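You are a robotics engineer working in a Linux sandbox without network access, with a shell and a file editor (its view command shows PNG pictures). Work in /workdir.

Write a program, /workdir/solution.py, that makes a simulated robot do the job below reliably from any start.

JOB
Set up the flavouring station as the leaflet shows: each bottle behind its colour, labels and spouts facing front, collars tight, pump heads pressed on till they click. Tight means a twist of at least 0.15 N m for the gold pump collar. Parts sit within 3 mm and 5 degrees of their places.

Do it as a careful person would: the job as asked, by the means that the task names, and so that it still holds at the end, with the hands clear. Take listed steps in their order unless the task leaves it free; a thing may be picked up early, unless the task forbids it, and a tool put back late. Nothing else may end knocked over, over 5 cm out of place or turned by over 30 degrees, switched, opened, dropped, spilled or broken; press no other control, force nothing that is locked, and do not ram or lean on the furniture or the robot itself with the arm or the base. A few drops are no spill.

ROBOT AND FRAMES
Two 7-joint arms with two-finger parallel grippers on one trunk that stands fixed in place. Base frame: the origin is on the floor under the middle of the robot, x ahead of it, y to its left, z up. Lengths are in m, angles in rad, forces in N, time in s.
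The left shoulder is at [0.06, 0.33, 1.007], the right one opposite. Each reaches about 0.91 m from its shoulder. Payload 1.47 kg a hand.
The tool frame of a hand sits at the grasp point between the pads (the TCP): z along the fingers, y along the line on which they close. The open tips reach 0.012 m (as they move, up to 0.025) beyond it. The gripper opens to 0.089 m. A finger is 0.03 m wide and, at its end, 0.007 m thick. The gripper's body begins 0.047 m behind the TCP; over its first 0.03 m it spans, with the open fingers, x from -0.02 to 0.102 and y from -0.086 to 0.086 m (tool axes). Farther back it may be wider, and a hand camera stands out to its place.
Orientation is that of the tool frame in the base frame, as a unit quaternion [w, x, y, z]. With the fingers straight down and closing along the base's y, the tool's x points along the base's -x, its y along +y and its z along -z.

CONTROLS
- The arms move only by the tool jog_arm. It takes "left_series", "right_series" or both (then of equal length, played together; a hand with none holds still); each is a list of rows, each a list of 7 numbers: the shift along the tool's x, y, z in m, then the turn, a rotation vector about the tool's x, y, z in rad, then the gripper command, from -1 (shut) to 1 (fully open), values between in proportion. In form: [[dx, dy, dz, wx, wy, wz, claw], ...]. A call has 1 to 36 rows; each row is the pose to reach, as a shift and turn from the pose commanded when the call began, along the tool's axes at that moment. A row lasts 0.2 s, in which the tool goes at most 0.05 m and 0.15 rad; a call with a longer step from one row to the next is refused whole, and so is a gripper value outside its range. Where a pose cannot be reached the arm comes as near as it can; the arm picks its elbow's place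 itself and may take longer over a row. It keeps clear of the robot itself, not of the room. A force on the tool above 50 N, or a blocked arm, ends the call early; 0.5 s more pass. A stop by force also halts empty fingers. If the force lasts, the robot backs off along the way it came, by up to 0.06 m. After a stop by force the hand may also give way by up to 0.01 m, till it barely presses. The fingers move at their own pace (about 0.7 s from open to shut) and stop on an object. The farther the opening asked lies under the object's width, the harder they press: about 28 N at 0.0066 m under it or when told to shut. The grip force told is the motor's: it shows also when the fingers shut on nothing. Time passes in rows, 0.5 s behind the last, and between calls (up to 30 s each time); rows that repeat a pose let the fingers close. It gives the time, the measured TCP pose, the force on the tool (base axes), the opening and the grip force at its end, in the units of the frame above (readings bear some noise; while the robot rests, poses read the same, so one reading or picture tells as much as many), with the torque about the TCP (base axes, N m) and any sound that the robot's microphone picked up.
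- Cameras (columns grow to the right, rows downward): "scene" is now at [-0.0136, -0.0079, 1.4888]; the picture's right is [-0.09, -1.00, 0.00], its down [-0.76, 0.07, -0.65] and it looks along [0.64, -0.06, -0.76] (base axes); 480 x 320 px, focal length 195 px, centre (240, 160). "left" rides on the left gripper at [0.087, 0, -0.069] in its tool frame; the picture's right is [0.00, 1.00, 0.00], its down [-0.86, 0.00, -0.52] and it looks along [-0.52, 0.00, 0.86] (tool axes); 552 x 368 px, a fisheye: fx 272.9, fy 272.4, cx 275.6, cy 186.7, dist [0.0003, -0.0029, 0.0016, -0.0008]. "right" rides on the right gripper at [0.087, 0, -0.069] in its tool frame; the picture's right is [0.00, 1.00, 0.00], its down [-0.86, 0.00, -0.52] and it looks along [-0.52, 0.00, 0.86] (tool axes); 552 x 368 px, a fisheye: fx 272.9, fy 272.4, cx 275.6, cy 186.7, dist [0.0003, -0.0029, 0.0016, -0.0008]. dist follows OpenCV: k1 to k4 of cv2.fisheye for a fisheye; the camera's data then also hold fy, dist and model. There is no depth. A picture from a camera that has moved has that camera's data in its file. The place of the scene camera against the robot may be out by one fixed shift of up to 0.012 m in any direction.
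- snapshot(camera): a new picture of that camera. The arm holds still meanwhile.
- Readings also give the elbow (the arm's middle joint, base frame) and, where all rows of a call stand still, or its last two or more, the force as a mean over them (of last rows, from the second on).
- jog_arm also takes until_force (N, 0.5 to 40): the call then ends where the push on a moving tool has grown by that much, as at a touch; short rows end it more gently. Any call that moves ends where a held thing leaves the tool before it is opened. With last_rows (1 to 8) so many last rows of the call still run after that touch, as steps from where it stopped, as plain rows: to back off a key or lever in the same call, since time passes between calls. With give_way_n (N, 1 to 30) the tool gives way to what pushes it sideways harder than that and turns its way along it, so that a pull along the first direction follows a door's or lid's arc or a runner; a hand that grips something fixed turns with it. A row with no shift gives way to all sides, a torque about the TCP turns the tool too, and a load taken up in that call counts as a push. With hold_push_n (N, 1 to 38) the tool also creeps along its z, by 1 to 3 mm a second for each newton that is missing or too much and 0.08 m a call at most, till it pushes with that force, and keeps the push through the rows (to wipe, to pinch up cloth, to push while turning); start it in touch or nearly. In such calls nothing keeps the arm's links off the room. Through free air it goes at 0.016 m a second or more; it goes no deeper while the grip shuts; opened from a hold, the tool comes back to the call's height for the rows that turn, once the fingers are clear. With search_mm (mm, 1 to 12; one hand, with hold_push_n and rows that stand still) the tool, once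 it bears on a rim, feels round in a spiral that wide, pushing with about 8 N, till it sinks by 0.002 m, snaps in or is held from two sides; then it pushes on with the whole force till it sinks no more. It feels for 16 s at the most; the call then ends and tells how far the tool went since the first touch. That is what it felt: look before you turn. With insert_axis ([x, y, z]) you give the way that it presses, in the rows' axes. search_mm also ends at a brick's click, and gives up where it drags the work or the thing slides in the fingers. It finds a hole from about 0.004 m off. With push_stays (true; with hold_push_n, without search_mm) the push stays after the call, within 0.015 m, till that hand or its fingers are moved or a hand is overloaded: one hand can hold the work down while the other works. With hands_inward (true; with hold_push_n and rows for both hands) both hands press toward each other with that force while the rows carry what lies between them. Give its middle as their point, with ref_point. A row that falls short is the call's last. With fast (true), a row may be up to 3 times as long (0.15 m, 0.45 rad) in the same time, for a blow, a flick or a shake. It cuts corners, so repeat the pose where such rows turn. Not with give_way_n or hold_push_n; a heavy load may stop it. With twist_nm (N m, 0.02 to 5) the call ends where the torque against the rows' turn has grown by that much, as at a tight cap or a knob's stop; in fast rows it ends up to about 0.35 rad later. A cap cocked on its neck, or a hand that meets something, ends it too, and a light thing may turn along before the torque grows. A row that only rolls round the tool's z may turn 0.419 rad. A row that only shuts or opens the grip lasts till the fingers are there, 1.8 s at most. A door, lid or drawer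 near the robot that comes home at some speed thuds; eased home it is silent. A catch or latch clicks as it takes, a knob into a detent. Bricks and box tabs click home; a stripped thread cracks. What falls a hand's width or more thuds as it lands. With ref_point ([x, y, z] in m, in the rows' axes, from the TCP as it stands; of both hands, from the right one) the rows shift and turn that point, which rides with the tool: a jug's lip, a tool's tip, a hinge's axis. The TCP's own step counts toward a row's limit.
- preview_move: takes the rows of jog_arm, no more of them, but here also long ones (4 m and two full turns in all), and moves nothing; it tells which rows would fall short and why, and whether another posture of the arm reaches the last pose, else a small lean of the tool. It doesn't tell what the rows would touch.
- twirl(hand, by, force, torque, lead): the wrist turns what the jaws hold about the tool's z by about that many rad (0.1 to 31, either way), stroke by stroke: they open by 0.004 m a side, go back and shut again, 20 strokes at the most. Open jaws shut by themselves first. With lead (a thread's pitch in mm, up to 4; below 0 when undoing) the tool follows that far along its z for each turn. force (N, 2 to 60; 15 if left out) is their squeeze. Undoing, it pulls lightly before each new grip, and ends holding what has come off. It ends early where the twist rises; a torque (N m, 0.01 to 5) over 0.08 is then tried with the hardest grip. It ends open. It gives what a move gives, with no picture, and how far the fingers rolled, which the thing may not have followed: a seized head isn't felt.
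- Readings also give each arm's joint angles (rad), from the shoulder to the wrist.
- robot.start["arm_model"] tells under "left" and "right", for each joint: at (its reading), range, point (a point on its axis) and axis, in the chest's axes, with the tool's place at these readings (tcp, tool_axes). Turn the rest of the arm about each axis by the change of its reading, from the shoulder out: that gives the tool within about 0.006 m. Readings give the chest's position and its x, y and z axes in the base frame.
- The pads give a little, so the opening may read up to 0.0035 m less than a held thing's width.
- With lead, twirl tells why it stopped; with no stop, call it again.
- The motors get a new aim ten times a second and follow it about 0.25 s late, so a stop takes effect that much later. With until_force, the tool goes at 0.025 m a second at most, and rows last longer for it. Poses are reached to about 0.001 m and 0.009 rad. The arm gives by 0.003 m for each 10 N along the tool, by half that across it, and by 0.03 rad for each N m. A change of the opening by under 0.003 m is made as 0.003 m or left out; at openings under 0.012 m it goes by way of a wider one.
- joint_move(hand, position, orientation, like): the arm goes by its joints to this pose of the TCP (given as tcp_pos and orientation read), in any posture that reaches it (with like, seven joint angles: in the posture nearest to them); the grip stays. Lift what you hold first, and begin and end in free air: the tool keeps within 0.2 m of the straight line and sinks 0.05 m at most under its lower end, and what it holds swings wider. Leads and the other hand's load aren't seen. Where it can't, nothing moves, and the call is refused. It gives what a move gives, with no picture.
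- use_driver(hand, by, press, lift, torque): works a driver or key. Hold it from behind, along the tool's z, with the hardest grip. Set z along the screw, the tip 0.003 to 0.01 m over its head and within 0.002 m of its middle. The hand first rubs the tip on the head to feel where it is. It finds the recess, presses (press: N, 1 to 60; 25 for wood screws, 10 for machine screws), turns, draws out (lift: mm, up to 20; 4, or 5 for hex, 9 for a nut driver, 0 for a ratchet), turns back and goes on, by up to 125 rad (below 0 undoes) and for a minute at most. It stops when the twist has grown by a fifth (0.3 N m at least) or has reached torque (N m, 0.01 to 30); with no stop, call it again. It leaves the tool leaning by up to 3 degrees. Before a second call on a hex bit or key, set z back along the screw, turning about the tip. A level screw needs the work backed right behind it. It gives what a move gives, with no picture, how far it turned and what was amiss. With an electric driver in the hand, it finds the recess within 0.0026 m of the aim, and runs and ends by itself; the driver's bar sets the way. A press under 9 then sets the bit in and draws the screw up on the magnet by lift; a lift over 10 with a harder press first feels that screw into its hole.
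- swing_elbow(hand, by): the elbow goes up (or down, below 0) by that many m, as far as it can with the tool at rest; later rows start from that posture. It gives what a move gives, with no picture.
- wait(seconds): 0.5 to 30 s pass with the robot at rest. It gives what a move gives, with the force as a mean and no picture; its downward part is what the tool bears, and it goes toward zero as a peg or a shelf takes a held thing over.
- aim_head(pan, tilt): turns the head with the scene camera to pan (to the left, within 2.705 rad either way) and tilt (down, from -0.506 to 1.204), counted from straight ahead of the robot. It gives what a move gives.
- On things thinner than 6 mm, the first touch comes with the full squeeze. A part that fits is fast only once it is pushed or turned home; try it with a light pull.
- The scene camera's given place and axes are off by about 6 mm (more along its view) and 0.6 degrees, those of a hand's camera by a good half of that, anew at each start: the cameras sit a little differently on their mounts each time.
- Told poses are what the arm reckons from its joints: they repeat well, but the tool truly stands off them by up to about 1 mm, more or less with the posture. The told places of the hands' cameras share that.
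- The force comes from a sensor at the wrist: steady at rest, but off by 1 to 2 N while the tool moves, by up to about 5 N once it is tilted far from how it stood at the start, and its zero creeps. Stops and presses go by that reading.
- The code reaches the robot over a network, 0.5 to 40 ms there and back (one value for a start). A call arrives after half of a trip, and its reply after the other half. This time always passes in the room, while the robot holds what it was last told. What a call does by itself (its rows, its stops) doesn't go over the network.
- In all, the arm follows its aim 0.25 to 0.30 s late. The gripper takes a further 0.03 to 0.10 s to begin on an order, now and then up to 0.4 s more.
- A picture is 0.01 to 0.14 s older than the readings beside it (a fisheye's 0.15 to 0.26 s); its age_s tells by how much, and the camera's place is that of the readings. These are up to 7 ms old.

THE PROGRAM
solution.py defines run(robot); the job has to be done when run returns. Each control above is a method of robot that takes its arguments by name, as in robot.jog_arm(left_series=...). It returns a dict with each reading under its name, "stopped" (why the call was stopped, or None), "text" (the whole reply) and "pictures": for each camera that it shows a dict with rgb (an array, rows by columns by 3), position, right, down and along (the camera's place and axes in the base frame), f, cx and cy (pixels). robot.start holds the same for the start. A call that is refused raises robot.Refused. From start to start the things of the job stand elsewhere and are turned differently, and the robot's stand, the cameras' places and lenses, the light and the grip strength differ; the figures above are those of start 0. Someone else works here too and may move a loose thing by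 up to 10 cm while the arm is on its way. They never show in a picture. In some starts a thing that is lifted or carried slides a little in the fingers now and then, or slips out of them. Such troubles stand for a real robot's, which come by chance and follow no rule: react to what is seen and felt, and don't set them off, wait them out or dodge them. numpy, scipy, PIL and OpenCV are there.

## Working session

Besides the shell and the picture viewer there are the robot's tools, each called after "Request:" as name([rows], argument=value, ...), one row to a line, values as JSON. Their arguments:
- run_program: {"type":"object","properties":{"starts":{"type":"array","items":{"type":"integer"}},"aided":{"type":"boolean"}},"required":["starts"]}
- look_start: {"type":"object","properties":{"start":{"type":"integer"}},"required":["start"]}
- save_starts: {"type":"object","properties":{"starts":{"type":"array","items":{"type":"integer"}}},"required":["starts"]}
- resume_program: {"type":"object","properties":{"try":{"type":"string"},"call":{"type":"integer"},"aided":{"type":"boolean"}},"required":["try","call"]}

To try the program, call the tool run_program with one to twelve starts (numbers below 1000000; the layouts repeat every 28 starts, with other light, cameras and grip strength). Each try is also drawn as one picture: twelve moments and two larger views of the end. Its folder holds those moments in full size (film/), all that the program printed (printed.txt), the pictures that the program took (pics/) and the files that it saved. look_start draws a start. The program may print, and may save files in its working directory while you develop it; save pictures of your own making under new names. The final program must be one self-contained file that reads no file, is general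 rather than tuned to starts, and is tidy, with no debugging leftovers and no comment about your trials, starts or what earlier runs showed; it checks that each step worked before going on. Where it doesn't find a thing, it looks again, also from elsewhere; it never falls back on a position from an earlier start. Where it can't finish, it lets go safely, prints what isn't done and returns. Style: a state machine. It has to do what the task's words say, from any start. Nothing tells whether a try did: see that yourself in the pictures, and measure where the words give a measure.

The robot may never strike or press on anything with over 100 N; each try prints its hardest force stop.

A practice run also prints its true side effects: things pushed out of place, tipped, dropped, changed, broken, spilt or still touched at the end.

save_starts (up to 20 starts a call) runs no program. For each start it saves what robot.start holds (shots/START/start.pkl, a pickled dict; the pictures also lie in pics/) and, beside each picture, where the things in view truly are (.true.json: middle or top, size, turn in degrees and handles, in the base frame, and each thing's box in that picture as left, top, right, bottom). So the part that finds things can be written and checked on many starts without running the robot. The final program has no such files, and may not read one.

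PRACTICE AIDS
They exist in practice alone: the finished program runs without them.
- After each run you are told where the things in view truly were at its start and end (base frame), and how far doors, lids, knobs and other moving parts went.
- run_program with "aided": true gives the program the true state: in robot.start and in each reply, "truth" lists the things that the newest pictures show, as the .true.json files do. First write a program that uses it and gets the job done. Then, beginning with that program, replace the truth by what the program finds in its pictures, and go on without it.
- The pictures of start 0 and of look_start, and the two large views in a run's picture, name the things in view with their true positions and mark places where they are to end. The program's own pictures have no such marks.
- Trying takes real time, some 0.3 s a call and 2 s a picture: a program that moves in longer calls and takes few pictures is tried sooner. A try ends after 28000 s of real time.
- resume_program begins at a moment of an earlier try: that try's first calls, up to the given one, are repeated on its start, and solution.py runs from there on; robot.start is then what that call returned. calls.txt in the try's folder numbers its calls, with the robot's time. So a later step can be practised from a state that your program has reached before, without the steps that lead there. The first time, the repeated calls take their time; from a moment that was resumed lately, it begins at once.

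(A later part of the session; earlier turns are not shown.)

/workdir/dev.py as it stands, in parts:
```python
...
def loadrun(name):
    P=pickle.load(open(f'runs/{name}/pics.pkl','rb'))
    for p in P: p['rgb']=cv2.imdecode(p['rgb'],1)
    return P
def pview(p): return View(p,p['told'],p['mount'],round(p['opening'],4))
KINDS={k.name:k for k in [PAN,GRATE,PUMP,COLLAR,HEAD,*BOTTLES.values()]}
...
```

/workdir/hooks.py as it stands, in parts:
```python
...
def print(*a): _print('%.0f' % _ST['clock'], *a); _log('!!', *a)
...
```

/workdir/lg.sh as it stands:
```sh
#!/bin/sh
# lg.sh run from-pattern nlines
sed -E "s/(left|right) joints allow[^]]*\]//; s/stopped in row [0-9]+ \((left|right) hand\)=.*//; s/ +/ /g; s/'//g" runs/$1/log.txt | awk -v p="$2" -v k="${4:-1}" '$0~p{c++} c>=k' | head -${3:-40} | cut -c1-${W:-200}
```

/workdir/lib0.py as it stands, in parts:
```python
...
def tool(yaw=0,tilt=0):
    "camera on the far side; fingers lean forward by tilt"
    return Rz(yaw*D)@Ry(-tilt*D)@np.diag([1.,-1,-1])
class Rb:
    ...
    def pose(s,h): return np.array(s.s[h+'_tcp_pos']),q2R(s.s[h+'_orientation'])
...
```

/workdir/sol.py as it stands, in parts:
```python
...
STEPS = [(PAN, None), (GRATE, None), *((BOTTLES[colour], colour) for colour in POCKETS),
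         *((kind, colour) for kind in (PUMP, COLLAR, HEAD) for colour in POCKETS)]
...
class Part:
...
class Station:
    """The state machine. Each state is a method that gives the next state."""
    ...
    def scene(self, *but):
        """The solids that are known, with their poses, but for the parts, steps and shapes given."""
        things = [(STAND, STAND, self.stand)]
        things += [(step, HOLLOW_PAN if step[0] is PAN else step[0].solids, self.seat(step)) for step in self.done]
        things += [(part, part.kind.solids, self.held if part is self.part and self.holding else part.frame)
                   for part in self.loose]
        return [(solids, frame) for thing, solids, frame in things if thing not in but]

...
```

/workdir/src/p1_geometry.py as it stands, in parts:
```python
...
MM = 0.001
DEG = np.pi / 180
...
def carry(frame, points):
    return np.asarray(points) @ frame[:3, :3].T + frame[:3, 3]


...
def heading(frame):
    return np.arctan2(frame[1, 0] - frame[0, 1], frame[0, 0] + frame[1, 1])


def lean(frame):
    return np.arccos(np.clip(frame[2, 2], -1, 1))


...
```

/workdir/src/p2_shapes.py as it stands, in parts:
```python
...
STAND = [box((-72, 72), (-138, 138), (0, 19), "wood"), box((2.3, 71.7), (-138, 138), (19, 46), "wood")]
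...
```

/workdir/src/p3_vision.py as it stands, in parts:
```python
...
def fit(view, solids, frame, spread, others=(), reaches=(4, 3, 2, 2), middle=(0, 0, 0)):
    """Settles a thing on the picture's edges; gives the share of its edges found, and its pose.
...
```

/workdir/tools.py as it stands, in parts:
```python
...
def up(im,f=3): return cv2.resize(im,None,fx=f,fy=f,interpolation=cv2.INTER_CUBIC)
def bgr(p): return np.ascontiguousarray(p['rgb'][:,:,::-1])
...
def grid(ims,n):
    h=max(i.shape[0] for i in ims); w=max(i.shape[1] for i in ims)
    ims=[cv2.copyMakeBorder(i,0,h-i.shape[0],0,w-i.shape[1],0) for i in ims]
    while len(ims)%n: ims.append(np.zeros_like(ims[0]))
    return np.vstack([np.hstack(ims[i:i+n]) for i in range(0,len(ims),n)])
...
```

```bash
cd /workdir && grep -n "def see_hold" -A22 v/src_run015/p6_job.py; grep -n "def bring" -A45 v/src_run015/p6_job.py; grep -n "slides" v/src_run015/p2_shapes.py; cat an1.py; cat mock.py | head -120
```

```text
169:    def see_hold(self, view):
170-        """Finds how the part sits in the fingers."""
171-        kind = self.part.kind
172-        spread = {PAN: (0.05, 2, 0.5, 2, 0.2, 0.1), GRATE: (1, 1, 1, 1, 3, 2)}[kind]
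173-        share, frame = fit(view, kind.held, view.tool @ self.in_hand, spread, reaches=(6, 4, 3, 2),
174-                           middle=np.multiply(kind.pinch, MM))
175-        if share > 0.5:
176-            self.in_hand = inverse(view.tool) @ frame
177-
178-    def see_target(self, view):
179-        """Finds the part's place on the thing that takes it, which has some play of its own."""
180-        kind, colour = self.step
181-        self.target = self.seat(self.step, fast=False)
182-        if kind in (GRATE, COLLAR, HEAD):
183-            host = (PAN, None) if kind is GRATE else (PUMP, colour)
184-            spread, middle = ((1, 1, 0.3, 0.1, 0.1, 0.4), (0, 0, 0)) if kind is GRATE else ((1, 1, 0.3, 0.1, 0.1, 0.01), (0, 0, 0.13))
185-            share, frame = fit(view, host[0].solids, self.seat(host), spread, self.scene(host), middle=middle)
186-            if share > 0.5:
187-                self.target = pose(np.r_[frame[:2, 3], self.target[2, 3]], turn(z=heading(frame)))
188-
189-    # -- states
190-
191-    def find_stand(self):
323:    def bring(self):
324-        """Carries the part to the stand and looks at both."""
325-        arm, kind = self.arm, self.part.kind
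326-        up = kind.mouth + (20 if kind.corner else 14)
327-        self.travel(self.over_seat(kind.approach[0], up))
328-        self.check_hold()
329-        view = arm.view()
330-        if not self.see_stand(view):
331-            return self.bring
332-        if kind.held:
333-            self.see_hold(view)
334-        for back in kind.approach[1:]:
335-            arm.glide(self.over_seat(back, up))
336-            view = arm.view()
337-        self.see_target(view)
338-        return self.tuck if kind.corner else self.insert
339-
340-    def tuck(self):
341-        """Sets a flat part into its recess corner first, so that the walls guide it."""
342-        arm, kind = self.arm, self.part.kind
343-        side = np.sign(ahead(arm.aim)[1]) or 1
344-        corner = np.multiply(kind.corner, (MM, side * MM, MM))
345-
346-        def at(back, aside, depth, pitch, roll):
347-            place = corner + np.array([-back, -side * aside, kind.mouth - depth]) * MM
348-            return self.target @ pose(place, turn(y=pitch * DEG) @ turn(x=-side * roll * DEG)) @ pose(-corner) @ inverse(self.in_hand)
349-        arm.go(at(2, 2, -15, 7, 1.6), at(2, 2, -4, 7, 1.6), pace=0.02, within=0.8 * MM)
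350-        self.check_hold()
351-        caught = arm.feel([at(2, 2, 3.5, 7, 1.6), at(2, -0.9, 3.5, 7, 1.6), at(2, -0.7, 3.5, 7, 0)], 10, MM)
352-        caught = caught or arm.feel([at(-0.8, -0.4, 3.5, 7, 0), at(-0.6, -0.4, 3.5, 0, 0), at(-0.2, -0.2, 4, 0, 0)], 10, MM)
353-        if not caught:
354-            arm.lower(self.height() + 2 * MM, 4, MM)
355-        if self.height() > kind.home * MM:
356-            raise Trouble(f"the {kind.name} catches {self.height() / MM:.0f} mm above its place")
357-        return self.release
358-
359-    def insert(self):
360-        """Lowers the part into its place; where it catches, lifts it a little and tries round about."""
361-        arm, kind = self.arm, self.part.kind
362-        clear = (kind.mouth + 4) * MM
363-        for x, y in PROBES:
364-            above = shifted(self.target, (x * MM, y * MM, clear)) @ inverse(self.in_hand)
365-            arm.go(shifted(arm.aim, max(above[2, 3] - arm.aim[2, 3], 0) * UP),
366-                   shifted(above, max(arm.aim[2, 3] - above[2, 3], 0) * UP), above, pace=0.02, within=0.8 * MM)
367-            self.check_hold()
368-            if self.height() < 20 * MM or not arm.lower(self.height() - 8 * MM, 3.5, 3 * MM):
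import re,sys,glob,numpy as np
np.set_printoptions(precision=1,suppress=True,linewidth=200)
def vec(l): return np.array(re.search(r'\[([^\]]*)\]',l).group(1).split(),float)
D={}
for f in sum((sorted(glob.glob('runs/%s_*/log.txt'%a)) for a in sys.argv[1:]),[]):
    st=None
    for l in open(f):
        m=re.match(r"([A-Z_]+) \('([a-z ]+)'",l)
        if m: st=m.group(1); kind=m.group(2).split()[-1]; continue
        if '[' not in l: continue
        w=l.split()[0]
        if w=='part': arm=l.split()[-5]
        if w in('part','stand','hold0','hold','seen','lifted','carried','target','placed') and st:
            v=vec(l)
            if w=='target':
                if l.count('[')<2: continue
                v=vec(l[l.index(']')+1:])
            if np.abs(v).max()<8: D.setdefault((kind,st,w),[]).append(v)
for k,v in D.items():
    print('%-28s n=%2d'%(' '.join(k),len(v)),'med',np.median(v,0),'sd',np.std(v,0))
# kinematic dry run: no pictures, truth stands in for vision
from dev import *
import sys,time
class Robot:
    class Refused(Exception): pass
    def __init__(s,st):
        s.start=pickle.load(open('shots/%d/start.pkl'%st,'rb')); s.r={k:v for k,v in s.start.items()}; s.r['stopped']=None
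        s.ch={h:Chain(s.start['arm_model'][h],s.start['chest position']) for h in('left','right')}
        s.q={h:np.array(s.start[h+'_joint angles']) for h in s.ch}; s.cmd={h:s.ch[h].forward(s.q[h])[0] for h in s.ch}
        s.n=s.hops=0; s.warn=[]; s.S=None; s.elb=0
    def out(s,h):
        T=s.ch[h].forward(s.q[h])[0]; x,y,z,w=Rotation.from_matrix(T[:3,:3]).as_quat(); s.n+=1
        s.r.update({h+'_tcp_pos':T[:3,3],h+'_orientation':[w,x,y,z],h+'_joint angles':s.q[h]})
        q=s.q[h]; s.elb=max(s.elb,(1 if h=='left' else -1)*np.sin(q[0])*np.sin(q[1])*.293)
        if np.abs(q[:6:2]).max()>2 and s.S.layout is not None or abs(q[6])>2.97: s.w('limit %s'%q)
        return dict(s.r)
    def w(s,t): s.warn.append('%s %s %s'%(s.S.step and title(s.S.step),s.S.state,t))
    def joint_move(s,hand,position,orientation,like):
        w,x,y,z=orientation; G=pose(position,Rotation.from_quat([x,y,z,w]).as_matrix()); c=s.ch[hand]; like=np.array(like)
        if distance(c.forward(like)[0],G)>.002: s.w('unreach %s'%G[:3,3])
        if like[3]<.42 or like[3]>2.92: s.w('J4 %s %s'%(G[:3,3],like))
        A=c.forward(s.q[hand])[0]; F=[c.forward(s.q[hand]+t*(like-s.q[hand]))[0] for t in(.25,.5,.75)]
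        dev=max(distance(a,b) for a,b in zip(F,between(A,G,(.25,.5,.75))))
        if dev>.012 and s.S.layout is not None: s.w('dev %.0f %s %s'%(dev*1e3,s.q[hand],like))
        s.q[hand]=like; s.cmd[hand]=G; s.hops+=1; s.r['stopped']=None; return s.out(hand)
    def jog_arm(s,**k):
        h='left' if 'left_series' in k else 'right'; c=s.ch[h]; C=s.cmd[h]; q0=s.q[h]; prev=np.eye(4); s.r['stopped']=None; s.r['heard']=''
        for row in k[h+'_series']:
            d=unscrew(inverse(prev)@screw(np.array(row[:6]))); prev=screw(np.array(row[:6]))
            if np.linalg.norm(d[:3])>.05 or np.linalg.norm(d[3:])>.15: s.w('long row')
            G=C@prev; q=s.q[h]
            for _ in range(8):
                T,J=c.forward(q); e=np.r_[G[:3,3]-T[:3,3],unscrew(G@inverse(T))[3:]]
                q=q+J.T@np.linalg.solve(J@J.T+1e-5*np.eye(6),e)
            if np.abs(q-s.q[h]).max()>.35: s.w('race %.2f %s'%(np.abs(q-s.q[h]).max(),q))
            s.q[h]=q
        s.cmd[h]=G; op=(row[6]+1)/2*FULL_OPENING; S=s.S
        s.r[h+'_opening']=op if op>0 else S.part.kind.width*MM
        s.r[h+'_ft_torque']=[0,0,0]
        if S.state=='press': s.r['heard']='snap'
        if 'twist_nm' in k and S.part.turned>1000*DEG: s.r['stopped']='twist'; s.r[h+'_ft_torque']=[0,0,.3]
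        return s.out(h)
class M(Station):
    def run(s):
        state=s.find_stand
        while state: s.state=state.__name__; state=state()
    def search_stand(s,v,c): return 1,s.true_stand
    def calibrate(s):
        for arm in s.arms:
            s.take_arm(arm)
            for a in (-32,0,32): arm.glide(arm.facing(carry(s.stand,(-.02,0,.02)),.3,a*DEG))
        s.layout=s.stand
        for kinds in ([PUMP],list(BOTTLES.values())): s.survey(s.zone(kinds[0].zone),kinds)
        return s.choose
    def spot(s,v,kind,c,r): s.loose+=[p for p in s.all if p.kind is kind]
    def recognise(s,v,k,f,r,o): return 1,f
    def see_stand(s,v,squarely=0): return True
    def see_hold(s): pass
    tl=[]
    def grasp(s):
        s.tl=s.tl+[s.arm.name[0]+'%.0f'%(tilt_of(s.grip)/DEG)+('/%.0f'%(s.stroke/DEG) if s.part.mounted else '')]
        return Station.grasp(s)
_h=Chain.way
def way(c,a,g):
    p=_h(c,a,g)
    if len(p)>9: r.w('fallback %d %s %s'%(len(p),a,p[-1]))
    return p
Chain.way=way
S.fit=lambda v,so,f,*a,**k:(1,f)
S.in_sight=lambda *a:True
Arm.view=lambda s,p=None:None
for st in map(int,sys.argv[1:]):
    T=truth(st); g=lambda n:sorted([t for t in T if n in t['name']],key=lambda t:-t['centre'][1])
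    loose=[Part(PAN,tpose(g('drip pan')[0])),Part(GRATE,tpose(g('grate')[0]))]
    for c,n in zip(POCKETS,('caramel','mint','cherry','blueberry')): loose.append(Part(BOTTLES[c],tpose(g(n)[0])))
    loose+=[Part(PUMP,tpose(t)) for t in g('tube')]+[Part(COLLAR,tpose(t)) for t in g('collar')]+[Part(HEAD,shifted(tpose(t),(-.0455,0,0))) for t in g('collar')]
    for q in loose:
        if abs(heading(q.frame))>2: q.frame=q.frame@pose(axes=turn(z=np.pi))
    tg=g('grate')[0]['tilt']
    if tg>3: loose[1].frame=loose[1].frame@pose((0,0,.007))@pose(axes=turn(y=-tg*DEG*(1 if st%4 else -1)))
    if st%2: loose[0].frame=shifted(loose[0].frame,(.03,0,0))
    r=Robot(st); m=r.S=M(r); m.all=loose; m.true_stand=tpose(g('syrup stand')[0]); t0=time.time()
    try: m.run()
    except Trouble as e: r.w('TROUBLE %s'%e)
    print(st,m.true_stand[:2,3],'gt',tg,'done',len(m.done),'calls',r.n,'hops',r.hops,'elbow out %.2f'%r.elb,' '.join(m.tl)); [print('   '+w,flush=True) for w in r.warn[:4]]
```

```bash
cd /workdir && for s in 53 47; do W=150 ./lg.sh 016_start$s 'TUCK .drip' 32 | cut -c1-110; done; W=150 ./lg.sh 016_start53 'TUCK .grate' 32 | cut -c1-110
```

```text
TUCK (drip pan, None)
 #68 106.7 jog_ r n=10 [585.3 0.2 828.8] F [ 0. 0.1 -1.1] T 0.02 0.02 0.00 op 2.8 J [ 0.3 0.7 0.2 1.6 0.2 0.9 
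 #69 107.7 jog_ r n=2 [586.3 0.2 828.6] F [-0.1 -0.4 -1.2] T 0.10 0.02 0.00 op 2.8 J [ 0.3 0.7 0.2 1.6 0.2 0.9
 #70 pic 14
 share 1.00
 hold0 [-0.4 1.8 1.2] dyaw 0.3 tilt 8.3/9
 hold [-1.4 1.6 -5.4] dyaw 0.3 tilt 8.4/9
 #71 108.9 jog_ r n=3 [586.7 0.2 835.2] F [-0.1 -0.1 -1.2] T 0.05 0.00 0.00 op 2.8 J [ 0.3 0.7 0.2 1.6 0.2 0.9
 #72 112.7 jog_ r n=16 {until_force: 7} [587.4 0.3 819.5] F [ 0. -0.4 -0.8] T 0.08 0.02 0.00 op 2.8 J [ 0.3 0.
 #73 113.8 jog_ r n=3 [587.5 0.3 819.8] F [ 0.3 -0.4 -1. ] T 0.08 0.06 0.02 op 2.8 J [ 0.3 0.7 0.2 1.6 0.2 0.9
 #74 115.1 jog_ r n=4 [587.5 0.4 819.8] F [-0.1 -0.3 -0.8] T 0.06 0.01 -0.01 op 2.8 J [ 0.3 0.7 0.2 1.6 0.2 0.
 #75 116.5 jog_ r n=4 [587.6 1.4 819.5] F [-0.2 -0.2 -1.1] T 0.06 0.00 -0.01 op 2.8 J [ 0.3 0.7 0.2 1.6 0.2 0.
 #76 117.8 jog_ r n=4 [587.6 1.4 819.5] F [-0.4 -0.1 -1. ] T 0.04 -0.03 -0.02 op 2.8 J [ 0.3 0.7 0.2 1.6 0.2 0
 #77 119.1 jog_ r n=4 [587.4 2.5 820.1] F [ 0. -0.5 -1.3] T 0.10 0.03 0.00 op 2.8 J [ 0.3 0.7 0.2 1.6 0.2 0.9 
 #78 120.5 jog_ r n=4 [587.3 3.8 819.9] F [-0.2 -0.6 -1.3] T 0.13 -0.01 -0.02 op 2.8 J [ 0.3 0.7 0.2 1.6 0.2 0
 #79 121.8 jog_ r n=4 [587.4 3.7 819.9] F [-0.5 -0.8 -1. ] T 0.14 -0.06 -0.03 op 2.8 J [ 0.3 0.7 0.2 1.6 0.2 0
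 #80 123.2 jog_ r n=4 [587.3 4.6 819.9] F [-0.4 -0.6 -1.1] T 0.13 -0.03 -0.02 op 2.8 J [ 0.3 0.7 0.2 1.6 0.2 0
 #81 124.5 jog_ r n=4 [587.3 4.7 819.9] F [-0.1 -0.4 -1.1] T 0.10 0.00 -0.01 op 2.8 J [ 0.3 0.7 0.2 1.6 0.2 0.
 #82 125.8 jog_ r n=4 [587.2 5.7 820.1] F [ 0. -0.5 -0.7] T 0.09 0.01 0.00 op 2.8 J [ 0.3 0.7 0.2 1.6 0.2 0.9 
 #83 127.2 jog_ r n=4 [587.3 6.6 820. ] F [ 0.1 -0.2 -1. ] T 0.06 0.02 0.00 op 2.8 J [ 0.3 0.7 0.2 1.6 0.2 0.9
 #84 128.5 jog_ r n=4 [587.3 6.6 820. ] F [ 0.1 -0.2 -0.8] T 0.04 0.02 0.00 op 2.8 J [ 0.3 0.7 0.2 1.6 0.2 0.9
 #85 130.3 jog_ r n=6 {until_force: 7} [586.3 4.4 815.3] F [-0.2 -0.2 -1. ] T 0.06 -0.01 -0.01 op 2.8 J [ 0.2 
 #86 131.4 jog_ r n=3 [586.5 4.4 815.3] F [-0.1 -0.3 -0.9] T 0.07 0.00 0.00 op 2.8 J [ 0.2 0.7 0.3 1.6 0.3 0.9
 #87 132.8 jog_ r n=4 [587.3 4.6 814.9] F [ 0. -0.3 -1.5] T 0.10 0.03 0.00 op 2.8 J [ 0.2 0.7 0.3 1.6 0.3 0.9 
 #88 134.1 jog_ r n=4 [587.4 4.6 815. ] F [ 0. -0.1 -1.1] T 0.06 0.02 0.01 op 2.8 J [ 0.2 0.7 0.3 1.6 0.3 0.9 
 #89 135.4 jog_ r n=4 [588.4 4.6 814.9] F [-0.1 -0.5 -1.2] T 0.10 0.00 0.00 op 2.8 J [ 0.2 0.7 0.3 1.6 0.3 0.9
 #90 136.8 jog_ r n=4 [589.2 4.6 815.3] F [-0.2 -0.3 -0.9] T 0.07 -0.02 -0.01 op 2.8 J [ 0.2 0.7 0.3 1.6 0.3 0
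 #91 138.1 jog_ r n=4 [589.2 4.6 815.4] F [-0.3 -0.4 -1.1] T 0.09 -0.03 -0.02 op 2.8 J [ 0.2 0.7 0.3 1.6 0.3 0
 #92 139.5 jog_ r n=4 [590.2 4.7 814.9] F [ 0.1 -0.3 -1. ] T 0.08 0.03 0.01 op 2.8 J [ 0.2 0.7 0.3 1.6 0.3 0.9
 #93 140.8 jog_ r n=4 [591.2 4.6 814.9] F [ 0.1 -0.4 -1. ] T 0.08 0.03 0.01 op 2.8 J [ 0.2 0.7 0.3 1.6 0.3 0.9
 #94 142.2 jog_ r n=4 [591.2 4.7 814.9] F [ 0. 0. -0.9] T 0.03 0.01 0.00 op 2.8 J [ 0.2 0.7 0.3 1.6 0.3 0.9 -1
 #95 143.5 jog_ r n=4 [592.2 4.7 814.7] F [-0.2 -0.1 -1.1] T 0.04 -0.02 0.00 op 2.8 J [ 0.2 0.7 0.3 1.6 0.3 0.
TUCK (drip pan, None)
 #74 114.2 jog_ r n=10 [686.2 -47.3 828.9] F [ 0.3 -0.2 -1.3] T 0.07 0.07 0.00 op 2.9 J [ 0.2 1. 0.2 1. 0.2 1.
 #75 pic 14
 share 1.00
 hold0 [ 0.5 -0.4 1.4] dyaw -0.5 tilt 8.3/9
 hold [-0.7 -0.6 -6.6] dyaw -0.3 tilt 8.2/9
 #76 115.5 jog_ r n=3 [687. -45.8 837. ] F [ 0.3 -0.1 -1.3] T 0.05 0.06 0.00 op 2.9 J [ 0.2 1. 0.2 1. 0.1 1.2 
 #77 119.3 jog_ r n=16 {until_force: 7} [687.2 -46.2 821.9] F [ 0.2 -0.2 -1.3] T 0.06 0.06 0.00 op 2.9 J [ 0.2
 #78 120.5 jog_ r n=3 [687.1 -46.2 821.7] F [ 0. 0. -1.1] T 0.02 0.02 -0.01 op 2.9 J [ 0.2 1. 0.2 1. 0.1 1.2 -
 #79 121.8 jog_ r n=4 [687.1 -46.2 821.7] F [-0.2 -0.1 -0.8] T 0.02 -0.01 -0.01 op 2.9 J [ 0.2 1. 0.2 1. 0.1 1
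 #80 123.2 jog_ r n=4 [687. -45.1 821.3] F [ 0.3 -0.2 -1. ] T 0.04 0.06 0.00 op 2.9 J [ 0.2 1. 0.2 1. 0.1 1.2 
 #81 124.6 jog_ r n=4 [687.1 -45.1 821.3] F [ 0.4 -0.2 -1.3] T 0.06 0.07 0.01 op 2.9 J [ 0.2 1. 0.2 1. 0.1 1.2
 #82 126.0 jog_ r n=4 [687. -44.2 821.2] F [ 0.2 0.1 -1.5] T 0.03 0.05 0.00 op 2.9 J [ 0.2 1. 0.2 1. 0.1 1.2 -
 #83 127.3 jog_ r n=4 [687. -43.2 821.9] F [ 0.6 0.4 -1.2] T -0.02 0.11 0.03 op 2.9 J [ 0.2 1. 0.2 1. 0.1 1.2 
 #84 128.7 jog_ r n=4 [687. -43.2 821.9] F [ 0.3 0.3 -1.3] T 0.00 0.07 0.01 op 2.9 J [ 0.2 1. 0.2 1. 0.1 1.2 -
 #85 130.1 jog_ r n=4 [687. -42. 821.5] F [ 0.2 0.1 -1.4] T 0.02 0.05 0.00 op 2.9 J [ 0.2 1. 0.2 1. 0.1 1.2 -1
 #86 131.5 jog_ r n=4 [686.9 -40.9 821.2] F [ 0. -0.3 -1.1] T 0.06 0.01 -0.01 op 2.9 J [ 0.2 1. 0.2 1. 0.1 1.2
 #87 132.9 jog_ r n=4 [686.9 -41. 821.3] F [ 0.4 -0.2 -1.3] T 0.06 0.08 0.01 op 2.9 J [ 0.2 1. 0.2 1. 0.1 1.2 
 #88 134.2 jog_ r n=4 [687.9 -39.9 821. ] F [ 0.3 -0.2 -1.1] T 0.05 0.07 0.01 op 2.9 J [ 0.2 1. 0.2 1. 0.1 1.2
 #89 135.6 jog_ r n=4 [687.9 -39.9 821. ] F [ 0.3 0. -1.1] T 0.03 0.06 0.01 op 2.9 J [ 0.2 1. 0.2 1. 0.1 1.2 -
 #90 137.4 jog_ r n=6 {until_force: 7} [686.9 -42. 816.6] F [ 0.4 -0.1 -1. ] T 0.03 0.08 0.02 op 2.9 J [ 0.2 1
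 #91 138.6 jog_ r n=3 [686.8 -41.9 816.5] F [ 0.6 -0.4 -1.2] T 0.08 0.11 0.02 op 2.9 J [ 0.2 1. 0.3 1.1 0.2 1.
 #92 140.0 jog_ r n=4 [686.8 -41.9 816.5] F [ 0.5 -0.3 -0.9] T 0.05 0.08 0.02 op 3.2 J [ 0.2 1. 0.3 1.1 0.2 1.
 #93 141.3 jog_ r n=4 [687.6 -41.8 816.4] F [ 0.7 -0.1 -0.8] T 0.03 0.11 0.03 op 3.2 J [ 0.2 1. 0.3 1.1 0.2 1.
 #94 142.7 jog_ r n=4 [688.6 -41.8 816.8] F [ 0.4 -0.2 -0.9] T 0.04 0.07 0.01 op 3.2 J [ 0.2 1. 0.3 1. 0.2 1.1
 #95 144.1 jog_ r n=4 [688.6 -41.9 816.7] F [ 0.5 -0.1 -1. ] T 0.04 0.08 0.01 op 3.2 J [ 0.2 1. 0.3 1. 0.2 1.1
 #96 145.5 jog_ r n=4 [689.6 -41.9 816.5] F [ 0.7 -0.3 -0.9] T 0.05 0.11 0.02 op 3.2 J [ 0.2 1. 0.3 1. 0.2 1.1
 #97 146.9 jog_ r n=4 [690.3 -41.7 816.5] F [ 0.4 -0.5 -1. ] T 0.09 0.07 0.01 op 3.2 J [ 0.2 1. 0.3 1. 0.2 1.1
 #98 148.2 jog_ r n=4 [691. -42. 816.7] F [ 0.2 -0.1 -1.5] T 0.06 0.05 0.00 op 3.2 J [ 0.2 1. 0.3 1. 0.2 1.1 -
 #99 149.6 jog_ r n=4 [691. -42. 816.6] F [ 0.4 -0.3 -1.4] T 0.08 0.08 0.01 op 3.2 J [ 0.2 1. 0.3 1. 0.2 1.1 -
 #100 151.0 jog_ r n=4 [692.1 -42. 816.1] F [ 0.3 -0.3 -1. ] T 0.06 0.06 0.00 op 3.2 J [ 0.2 1. 0.3 1. 0.2 1.1
 #101 152.4 jog_ r n=4 [693.1 -41.8 816.7] F [ 0.4 0. -0.9] T 0.01 0.07 0.01 op 3.2 J [ 0.2 1. 0.3 1. 0.2 1.2 
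TUCK (grate, None)
 #141 210.9 jog_ r n=9 [607.2 -2.5 836.6] F [ 0. -0.2 -1.1] T 0.04 0.00 0.01 op 13.7 J [-0.1 0.6 0.6 2. -0.4 0
 #142 pic 21
 share 0.88
 hold0 [-0.3 -0.1 -0.2] dyaw 0.2 tilt 8.5/8
 hold [-0.2 -0.4 1.5] dyaw -0.2 tilt 8.0/8
 #143 212.2 jog_ r n=3 [607.3 -2.8 835.4] F [ 0. -0.2 -1.1] T 0.06 -0.01 0.02 op 13.7 J [-0.1 0.6 0.6 2. -0.4 
 #144 213.2 jog_ r n=2 [607.3 -2.8 835.1] F [-0.1 0.1 -1.2] T 0.03 -0.02 -0.01 op 13.7 J [-0.1 0.6 0.7 2. -0.4
 #145 214.1 jog_ r n=2 [607.6 -2.9 835. ] F [-0.1 0.2 -1.3] T 0.02 -0.03 -0.02 op 13.7 J [-0.1 0.6 0.6 2. -0.4
 #146 217.9 jog_ r n=16 {until_force: 7} [608.4 -2.9 822.2] F [-0.7 -0.4 2.7] T -0.06 0.02 -0.03 op 13.7 J [-0
 #147 219.0 jog_ r n=3 [608.3 -2.9 822.2] F [ 0.3 -0.1 2.5] T -0.06 -0.05 0.00 op 13.7 J [-0.1 0.6 0.6 2. -0.4
 #148 220.3 jog_ r n=4 [608.3 -2.9 822.2] F [ 0.2 -0.3 2.7] T -0.01 -0.06 -0.01 op 13.7 J [-0.1 0.6 0.6 2. -0.
 #149 221.7 jog_ r n=4 [608.7 -2.2 822.2] F [ 0.4 -0.5 2.6] T 0.04 -0.03 -0.01 op 13.7 J [-0.1 0.6 0.6 2. -0.4
 #150 223.0 jog_ r n=4 [608.7 -2. 822.2] F [ 0.1 -1.2 2.9] T -0.01 -0.01 0.03 op 13.7 J [-0.1 0.6 0.6 2. -0.4 
 #151 224.4 jog_ r n=4 [608. -0.4 819.6] F [-0.1 -0.5 -1.2] T 0.10 -0.01 0.03 op 13.7 J [-0.1 0.6 0.6 2. -0.4 
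 #152 225.7 jog_ r n=4 [607.9 0.5 819.7] F [ 0.2 -0.4 -1.3] T 0.10 0.02 0.05 op 13.7 J [-0.1 0.6 0.6 2. -0.4 0
 #153 227.0 jog_ r n=4 [607.9 0.5 819.6] F [ 0.2 0. -1.3] T 0.04 0.02 0.02 op 13.7 J [-0.1 0.6 0.6 2. -0.4 0.1
 #154 228.4 jog_ r n=4 [608.3 1.7 819.2] F [ 0. -0.2 -1.1] T 0.03 0.01 0.01 op 13.7 J [-0.1 0.6 0.6 2. -0.4 0.
 #155 229.7 jog_ r n=4 [608.2 1.9 820. ] F [-0.5 -2.4 -1.2] T -0.10 0.03 0.01 op 13.7 J [-0.1 0.6 0.6 2. -0.4 
 #156 231.5 jog_ r n=6 {until_force: 7} [608.2 0.5 816.1] F [ 1.4 -1.3 1.1] T 0.00 0.04 0.03 op 13.7 J [-0.1 0
 #157 232.6 jog_ r n=3 [607.8 0.5 816. ] F [ 1.4 -0.7 2.3] T 0.02 0.03 0.02 op 13.7 J [-0.1 0.7 0.6 2. -0.4 0.
 #158 233.9 jog_ r n=4 [608.1 0.5 815.7] F [-0.1 -1. 3. ] T 0.09 0.10 0.03 op 13.7 J [-0.1 0.7 0.6 2. -0.4 0.1
 #159 237.9 jog_ r n=17 {until_force: 7} [603.3 0.5 816.7] F [1.5 0.9 8.6] T 0.19 0.12 0.01 op 14.0 J [ 0.1 0.
 #160 239.4 jog_ r n=12 {until_force: 4} [602.3 -0.9 816.7] F [0.2 0.9 1.4] T 0.21 0.02 -0.04 op 14.0 J [ 0.1 
 #161 241.3 jog_ r n=7 [605.4 -5. 834.7] F [ 0.1 -0.2 -1.2] T 0.06 0.01 0.02 op 14.0 J [-0.1 0.6 0.6 2. -0.4 0
 #162 242.3 jog_ r n=2 [605.4 -4.9 834.7] F [-0.2 -0.4 -1.2] T 0.08 -0.04 0.02 op 14.0 J [-0.1 0.6 0.6 2. -0.4
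 #163 243.2 jog_ r n=2 [606.4 -4. 835.1] F [ 0.1 -0.4 -1.2] T 0.08 0.00 0.03 op 14.0 J [-0.1 0.6 0.6 2. -0.4 0
 #164 pic 22
 share 0.82
 hold0 [-0.2 -0.9 1. ] dyaw -0.8 tilt 8.4/12
 hold [-0.5 -1. 1.1] dyaw -0.6 tilt 11.7/12
 #165 244.6 jog_ r n=3 [604.4 -5.1 835.2] F [-0.5 -0.1 -1.2] T 0.05 -0.06 -0.02 op 14.0 J [-0.1 0.6 0.6 2.1 -0
```

```bash
cd /workdir && cat > t22.py <<'E'
from dev import *
P=loadrun('016_start54')
for t in P[8]['truth']:
    if any(k in t['name'] for k in ('grate','pan','stand')): print(t)
ims=[]
for run,tags in (('016_start54',(17,20,21,22)),):
    for i in tags:
        p=P[i]; ims.append(up(bgr(p),1.3))
cv2.imwrite('v/a.png',grid(ims,2))
E
python3 t22.py
```

```text
{'name': 'oak syrup stand', 'centre': [0.64, 0.105, 0.773], 'size': [0.276, 0.144, 0.046], 'yaw': -90.0, 'tilt': 0, 'foot_top_z': [0.75, 0.796]}
{'name': 'black drip pan', 'centre': [0.542, -0.221, 0.762], 'size': [0.25, 0.052, 0.016], 'yaw': -93.0, 'tilt': 0, 'foot_top_z': [0.754, 0.77]}
{'name': 'steel drip grate', 'centre': [0.464, -0.218, 0.773], 'size': [0.242, 0.044, 0.025], 'yaw': -93.0, 'tilt': 0, 'foot_top_z': [0.761, 0.786]}
```

View /workdir/v/a.png

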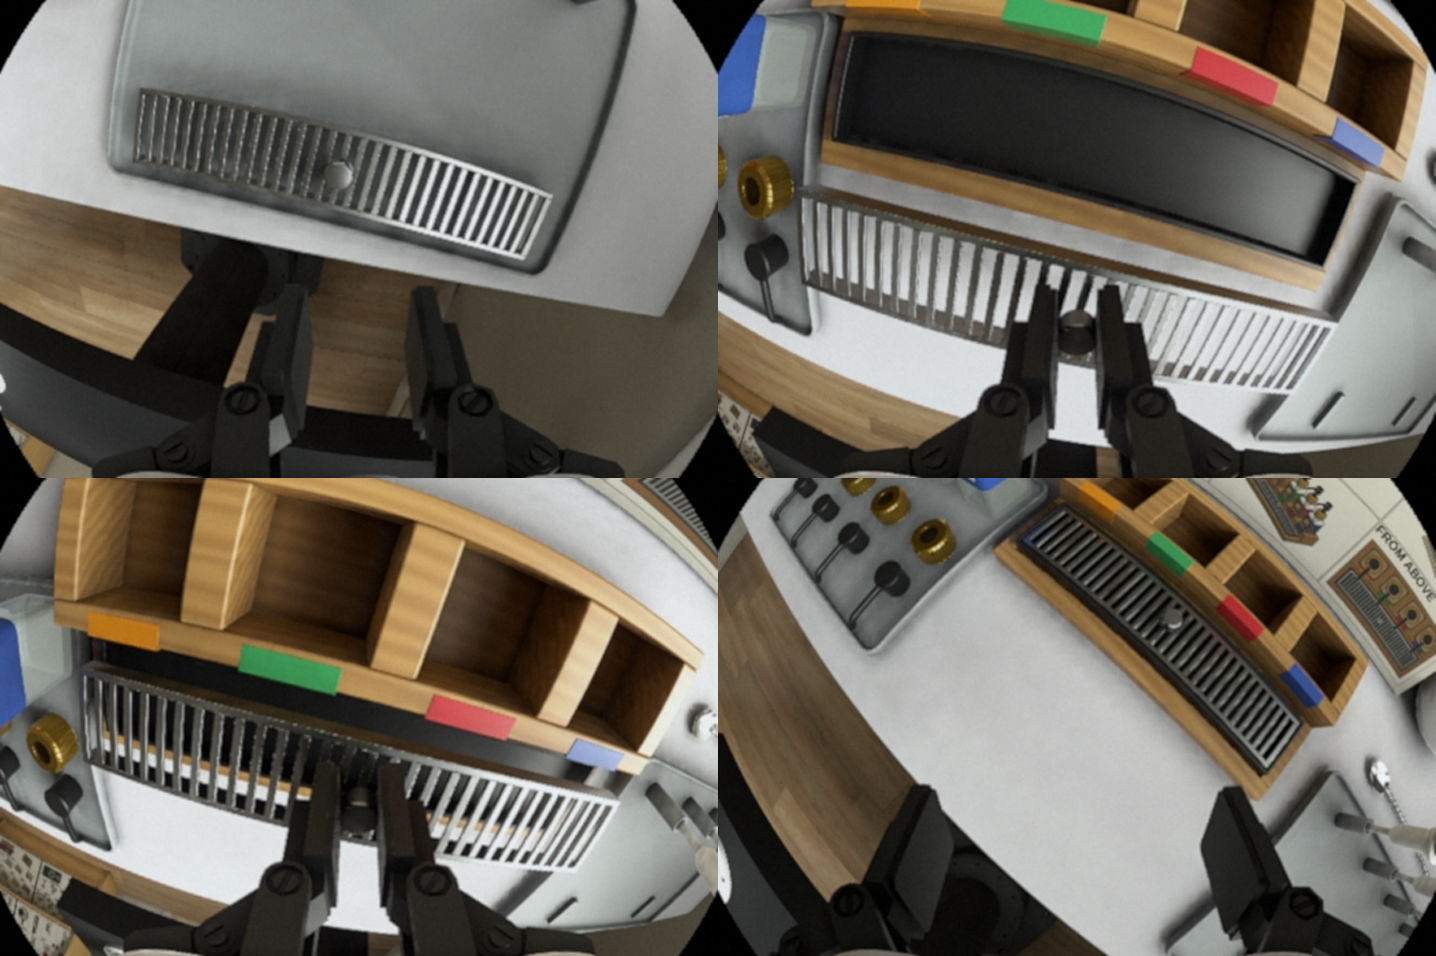

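```bash
cd /workdir
cat > t23.py <<'E'
from dev import *
import glob
np.set_printoptions(precision=1,suppress=True,linewidth=200)
NAMES = {'drip pan': 'drip pan', 'grate': 'grate', 'orange bottle': 'caramel', 'green bottle': 'mint', 'red bottle': 'cherry', 'blue bottle': 'blueberry', 'pump': 'tube', 'collar': 'collar', 'head': 'head', 'stand': 'syrup stand'}
def err(p,name,solids,F):
    L=np.vstack([s.points for s in solids]); c=carry(F,(L.min(0)+L.max(0))/2)
    T=[t for t in p['truth'] if NAMES[name] in t['name']]
    if not T: return None
    t=min(T,key=lambda t:np.linalg.norm(c-t['centre']))
    return np.r_[(c-t['centre'])*1e3,(heading(F)/DEG-t['yaw']-90+180)%360-180,lean(F)/DEG-t['tilt']]
def station(p):
    St=Station.__new__(Station); St.stand=p['stand']; St.done=[STEPS[i] for i in p['done']]
    St.loose=[Part(KINDS[n],f) for n,f in p['loose']]; St.in_hand=p['in_hand']; St.part=None
    if p['part']:
        c=[q for q in St.loose if q.kind.name==p['part'][0] and np.allclose(q.frame,p['part'][1])]
        St.part=c[0] if c else None
    class A: tool=pose(p['tcp'],p['R'])
    St.arm=A; return St
if __name__=='__main__':
  D={}
  for f in sorted(glob.glob('runs/01[56]*/pics.pkl')):
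    P=loadrun(f.split('/')[1])
    for i,p in enumerate(P):
        if p['tag'] in('bring','verify') and p['part']:
            St=station(p); v=pview(p); k=p['part'][0].split()[-1]
            sh,F=fit(v,STAND,St.stand,(2,2,.5,.02,.02,1),St.scene(STAND))
            e=err(p,'stand',STAND,F)
            if e is not None: D.setdefault((k,p['tag'],p['cam']),[]).append(np.r_[e[[0,1,3]],sh*10])
            if p['tag']=='bring' and k in('pan','grate'):
                K=St.part.kind; F0=v.tool@p['in_hand']
                sh,F=fit(v,K.held or K.solids,F0,{'pan':(0.05,2,.5,2,.2,.1),'grate':(1,1,1,1,3,2)}[k],reaches=(6,4,3,2),middle=np.multiply(K.pinch,MM))
                D.setdefault((k,'hold0',''),[]).append(err(p,K.name,K.solids,F0)); D.setdefault((k,'hold',''),[]).append(np.r_[err(p,K.name,K.solids,F),sh*10])
  for k,v in sorted(D.items()):
    v=np.array(v); print(k,len(v),'med',np.median(v,0),'p10',np.percentile(v,10,0),'p90',np.percentile(v,90,0))
E
time python3 t23.py
```

```text
('bottle', 'bring', 'left') 12 med [-0.   0.   0.   8.1] p10 [-0.9 -0.6 -0.   7.9] p90 [0.5 0.5 0.4 8.3]
('bottle', 'verify', 'left') 8 med [-0.2 -0.6  0.   9.3] p10 [-1.6 -1.3 -0.1  9. ] p90 [0.6 0.8 0.3 9.7]
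('grate', 'bring', 'left') 12 med [0.7 3.  0.2 7.4] p10 [-0.1 -0.9 -0.1  1.1] p90 [80.5 62.6  0.5  8.4]
('grate', 'bring', 'right') 29 med [0.1 0.3 0.1 8.2] p10 [-0.7 -0.5 -0.2  7.6] p90 [0.5 1.8 0.3 8.9]
('grate', 'hold', '') 41 med [-0.8 -0.5  1.5 -0.3  0.5  6.7] p10 [  -2.2   -1.5    0.6 -179.8   -0.4    5.3] p90 [  0.7   0.2   2.6 179.5   1.2   7.5]
('grate', 'hold0', '') 41 med [-0.2 -0.2  0.3 -0.2  0.1] p10 [  -0.8   -1.2   -1.  -179.8   -0.9] p90 [  1.    0.4   1.3 179.8   0.2]
('grate', 'verify', 'right') 5 med [ 1.9 -0.6 -0.   9. ] p10 [ 0.5 -1.2 -0.2  8.7] p90 [ 2.  -0.2  0.2  9.4]
('pan', 'bring', 'left') 5 med [1.6 1.1 0.3 9.5] p10 [ 0.8  0.6 -0.   9. ] p90 [2.4 1.6 0.3 9.6]
('pan', 'bring', 'right') 17 med [ 1.  -0.7 -0.1  9. ] p10 [ 0.1 -2.  -0.5  8.7] p90 [1.7 0.8 0.2 9.4]
('pan', 'hold', '') 22 med [ 0.2  0.1  0.9  0.   0.2 10. ] p10 [-0.5 -1.6 -0.5 -0.2 -0.5  9.9] p90 [ 0.7  2.9  1.7  0.2  0.7 10. ]
('pan', 'hold0', '') 22 med [ 0.2  1.   0.5 -0.   0.1] p10 [-0.6 -0.9 -3.9 -0.2 -0.9] p90 [0.7 3.  1.8 0.2 0.2]
('pan', 'verify', 'left') 5 med [1.5 1.3 0.3 8.1] p10 [1.3 0.6 0.2 7.3] p90 [2.  1.4 0.4 9.1]
('pan', 'verify', 'right') 11 med [ 1.5 -0.6 -0.1  9.2] p10 [ 1.2 -1.2 -0.2  8.5] p90 [ 1.9  0.5 -0.   9.3]
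real	0m10.859s
user	0m10.619s
sys	0m0.231s
```

```bash
cd /workdir && cat > t24.py <<'E'
from t23 import *
for f in sorted(glob.glob('runs/01[56]*/pics.pkl')):
    P=loadrun(f.split('/')[1]); last=''
    for i,p in enumerate(P):
        if p['tag']=='bring' and p['part'] and last=='' and p['part'][0] in('drip pan','grate'):
            St=station(p); v=pview(p); k=p['part'][0].split()[-1]
            K=St.part.kind; F0=v.tool@p['in_hand']
            sh,F=fit(v,K.held or K.solids,F0,{'pan':(0.05,2,.5,2,.2,.1),'grate':(.5,.5,.5,1,2,1)}[k],reaches=(6,4,3,2),middle=np.multiply(K.pinch,MM))
            e0,e=err(p,K.name,K.solids,F0),err(p,K.name,K.solids,F)
            for q in(e0,e): q[3]=(q[3]+90)%180-90
            if k=='grate' or abs(e0).max()>1.5: print(f[5:16],i,p['cam'][0],k,'%2.0f'%(lean(p['part'][1])/DEG),e0,e,'%.2f'%sh)
        last=p['tag']
E
python3 t24.py
```

```text
015_start12 19 r grate  0 [-0.8 -0.6  0.1 -0.2  0.1] [-1.9 -0.8  1.4 -0.5  0.5] 0.81
015_start3/ 19 r grate  0 [ 0.7 -1.  -1.6  1.8  0.1] [-0.1 -1.4 -0.9 -0.1  0.6] 0.54
015_start47 13 r pan  0 [ 0.7  1.6 -0.1  0.3  0.2] [0.6 1.3 0.4 0.5 0.2] 1.00
015_start47 19 r grate  9 [-0.2 -0.5  0.4  0.1 -0.8] [-1.  -0.6  1.7  0.5  0.2] 0.61
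015_start53 13 r pan  0 [ 0.3  1.8 -0.1  0.1  0.1] [0.4 1.8 0.9 0.1 0.2] 1.00
015_start7/ 17 r pan  0 [0.  5.9 1.5 0.1 0.2] [0.  6.2 1.7 0.2 0.5] 0.73
015_start7/ 21 r pan  0 [-0.6  3.3  1.8  0.2  0.2] [-0.5  3.   1.6  0.   0.3] 1.00
015_start7/ 25 r pan  0 [ 0.4  1.9  3.  -0.4 -0.9] [ 0.4  1.6  2.2 -0.5 -0.7] 1.00
015_start7/ 29 r pan  0 [ 0.2  2.   3.  -0.4  0.1] [ 0.2  1.7  2.1 -0.6  0.1] 1.00
016_start12 24 l grate  2 [-0.2  0.5  0.7 -0.   0.1] [-0.7  0.8  1.7  0.4  0.3] 0.59
016_start12 31 r grate  2 [ 0.2 -0.6  0.3  0.4 -0.8] [-1.  -1.   1.5  0.3 -0.1] 0.80
016_start12 38 l grate  2 [-0.6 -0.2 -0.3  0.2  0.3] [-1.3  0.3  0.2  0.1  1.1] 0.61
016_start12 45 r grate  3 [ 0.1 -0.2 -0.4 -0.1  0.1] [-0.9 -0.7  0.9  0.   0.4] 0.76
016_start12 52 l grate  2 [-0.4  0.2  0.5  0.1  0. ] [-1.7  0.7  1.5  0.3  0.8] 0.63
016_start12 59 r grate  2 [ 0.1 -0.1 -0.4  0.1  0.1] [-1.2 -0.7  1.1 -0.1  0.8] 0.81
016_start12 66 l grate  2 [-0.2 -0.1  0.3 -0.7  0.2] [-0.9  0.1  1.2  0.1  1.1] 0.58
016_start12 71 l grate  2 [  4.6  -2.4  -0.2   4.4 -22.4] [  4.6  -2.9  -0.4   5.2 -22.3] 0.28
016_start3/ 18 r pan  0 [ 0.4  2.7 -0.2 -0.   0.2] [ 0.4 -1.3 -0.5  0.1  0.5] 1.00
016_start3/ 25 r grate  0 [ 0.9 -0.6 -0.9 -0.1  0.2] [-0.2 -1.1  0.4  0.4  0.4] 0.65
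016_start3/ 32 r grate  0 [ 0.  -0.6 -1.4 -0.4  0.1] [-0.8 -1.  -0.1 -0.2  0.6] 0.61
016_start3/ 39 r grate  1 [ 0.9 -1.1 -1.5 -0.2  0.2] [-0.2 -1.3  0.3 -0.3  1.1] 0.69
016_start3/ 46 r grate  1 [ 0.3 -1.1 -0.9 -0.3  0.1] [-0.6 -1.3  0.6 -0.4  1.1] 0.62
016_start3/ 54 r grate  1 [ 1.  -1.3 -1.  -0.4 -0.8] [-0.4 -1.5  0.5 -0.2  0.3] 0.61
016_start3/ 62 r grate  1 [ 1.  -1.2 -1.  -0.2 -0.9] [ 0.2 -1.3  0.3  0.2 -0.1] 0.62
016_start32 16 r pan  0 [ 0.7 -6.8  1.1  0.  -0.9] [ 0.7 -6.5  1.3  0.2 -0.4] 0.91
016_start32 25 l pan  1 [ 0.2  1.7 -3.2  0.1 -0.9] [ 0.2  1.  -0.  -0.2 -0. ] 0.99
016_start32 31 l pan  0 [-0.6  3.  -4.   0.1  0. ] [-0.6  3.5 -0.3 -0.1  0.7] 1.00
016_start32 38 r grate  0 [ 0.9  0.5  1.3 -0.2  0.1] [ 1.1 -0.3  2.4 -0.1  0.6] 0.68
016_start33 20 r grate  0 [-0.2 -0.1  0.3 -0.1  0.1] [-0.7 -0.5  1.8  0.4  0.7] 0.62
016_start33 27 r grate  0 [ 0.3  0.3  0.8 -0.1 -0.7] [-0.2 -0.1  2.3  0.4 -0.7] 0.64
016_start33 34 l grate  0 [ 0.3 -0.7  0.2 -0.2  0.1] [ 0.5 -0.6  1.8 -0.1  0.4] 0.53
016_start33 41 r grate  0 [-0.4  0.4 -0.1 -0.2  0.2] [-0.9  0.   1.4  0.6  0.2] 0.62
016_start33 48 l grate  1 [ 3.6 -1.9  1.  -0.   0. ] [ 3.1 -1.7  0.6 -1.3  2.4] 0.39
016_start33 55 r grate  1 [ 0.6 -0.2  0.6  0.   0.3] [ 0.5 -0.7  2.2  0.3  0.7] 0.63
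016_start33 62 l grate  2 [-0.4 -0.   1.   0.2  0.1] [ 0.1  0.1  2.5 -0.1  0.6] 0.52
016_start33 69 r grate  7 [-0.2  0.3  0.5 -0.5 -0.9] [-1.7  0.1  2.  -0.4  0.5] 0.68
016_start33 76 l grate  7 [-0.  -0.2 -0.2  0.3 -0.8] [-0.4 -0.   1.5  0.4 -0.5] 0.53
016_start41 28 r grate 16 [-0.5  0.2  1.3  0.2  0.2] [-1.3  0.1  2.   0.3  0.4] 0.68
016_start41 36 r grate 17 [-0.6 -0.4  1.2  0.2  0.2] [-1.4 -0.6  1.9  0.2  0.6] 0.65
016_start41 44 r grate 17 [-1.  -0.3  1.   0.2  0.2] [-1.6 -0.6  1.5  0.3  0.6] 0.68
016_start41 52 r grate 17 [-0.6  0.   1.1  0.4 -0.8] [-1.3 -0.3  1.7  0.6 -0.3] 0.64
016_start41 59 l grate 17 [-0.8 -0.3  0.6  0.5  0.1] [-1.8 -0.3  1.5  0.6  0.6] 0.63
016_start41 66 r grate 17 [-0.8 -0.5  0.5  0.2  0.1] [-1.6 -0.8  1.4  0.3  0.5] 0.67
016_start54 20 r grate  0 [-1.5 -0.  -0.4  0.1  0.1] [-1.  -0.3  0.6  0.3  1.2] 0.55
016_start7/ 13 r pan  0 [ 0.1  1.4  1.7 -0.  -0.8] [ 0.   1.1  1.3  0.2 -0.5] 1.00
016_start7/ 19 l pan  0 [ 0.9  1.  -2.  -0.   0.2] [ 0.9  1.4  0.8 -0.1  0.8] 0.99
016_start7/ 25 r pan  1 [ 0.2 -4.1 -5.2 -0.   0.1] [ 0.3 -4.1 -4.   0.   0.4] 1.00
016_start7/ 31 l pan  0 [ 1.  -0.9 -5.4 -0.  -0.9] [ 1.  -1.  -4.8 -0.1 -0.3] 1.00
016_start7/ 38 r grate 17 [-1.5  0.2  1.5 -0.   0.1] [-2.2  0.   2.1 -0.1  0.4] 0.76
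016_start7/ 45 r grate 17 [-0.8 -0.1  1.5  0.1 -0.9] [-1.9 -0.3  2.5 -0.  -0.5] 0.74
016_start7/ 53 r grate 17 [-0.6  0.   1.  -0.1  0. ] [-0.9 -0.1  2.5  0.5  0.8] 0.63
016_start7/ 61 r grate 17 [-0.6  0.5  1.3  0.1 -0.8] [-1.1  0.4  2.6  0.4 -0.2] 0.66
016_start7/ 69 r grate 16 [0.2 0.5 1.3 0.2 0.1] [-0.3  0.3  2.5  0.5  0.5] 0.67
```

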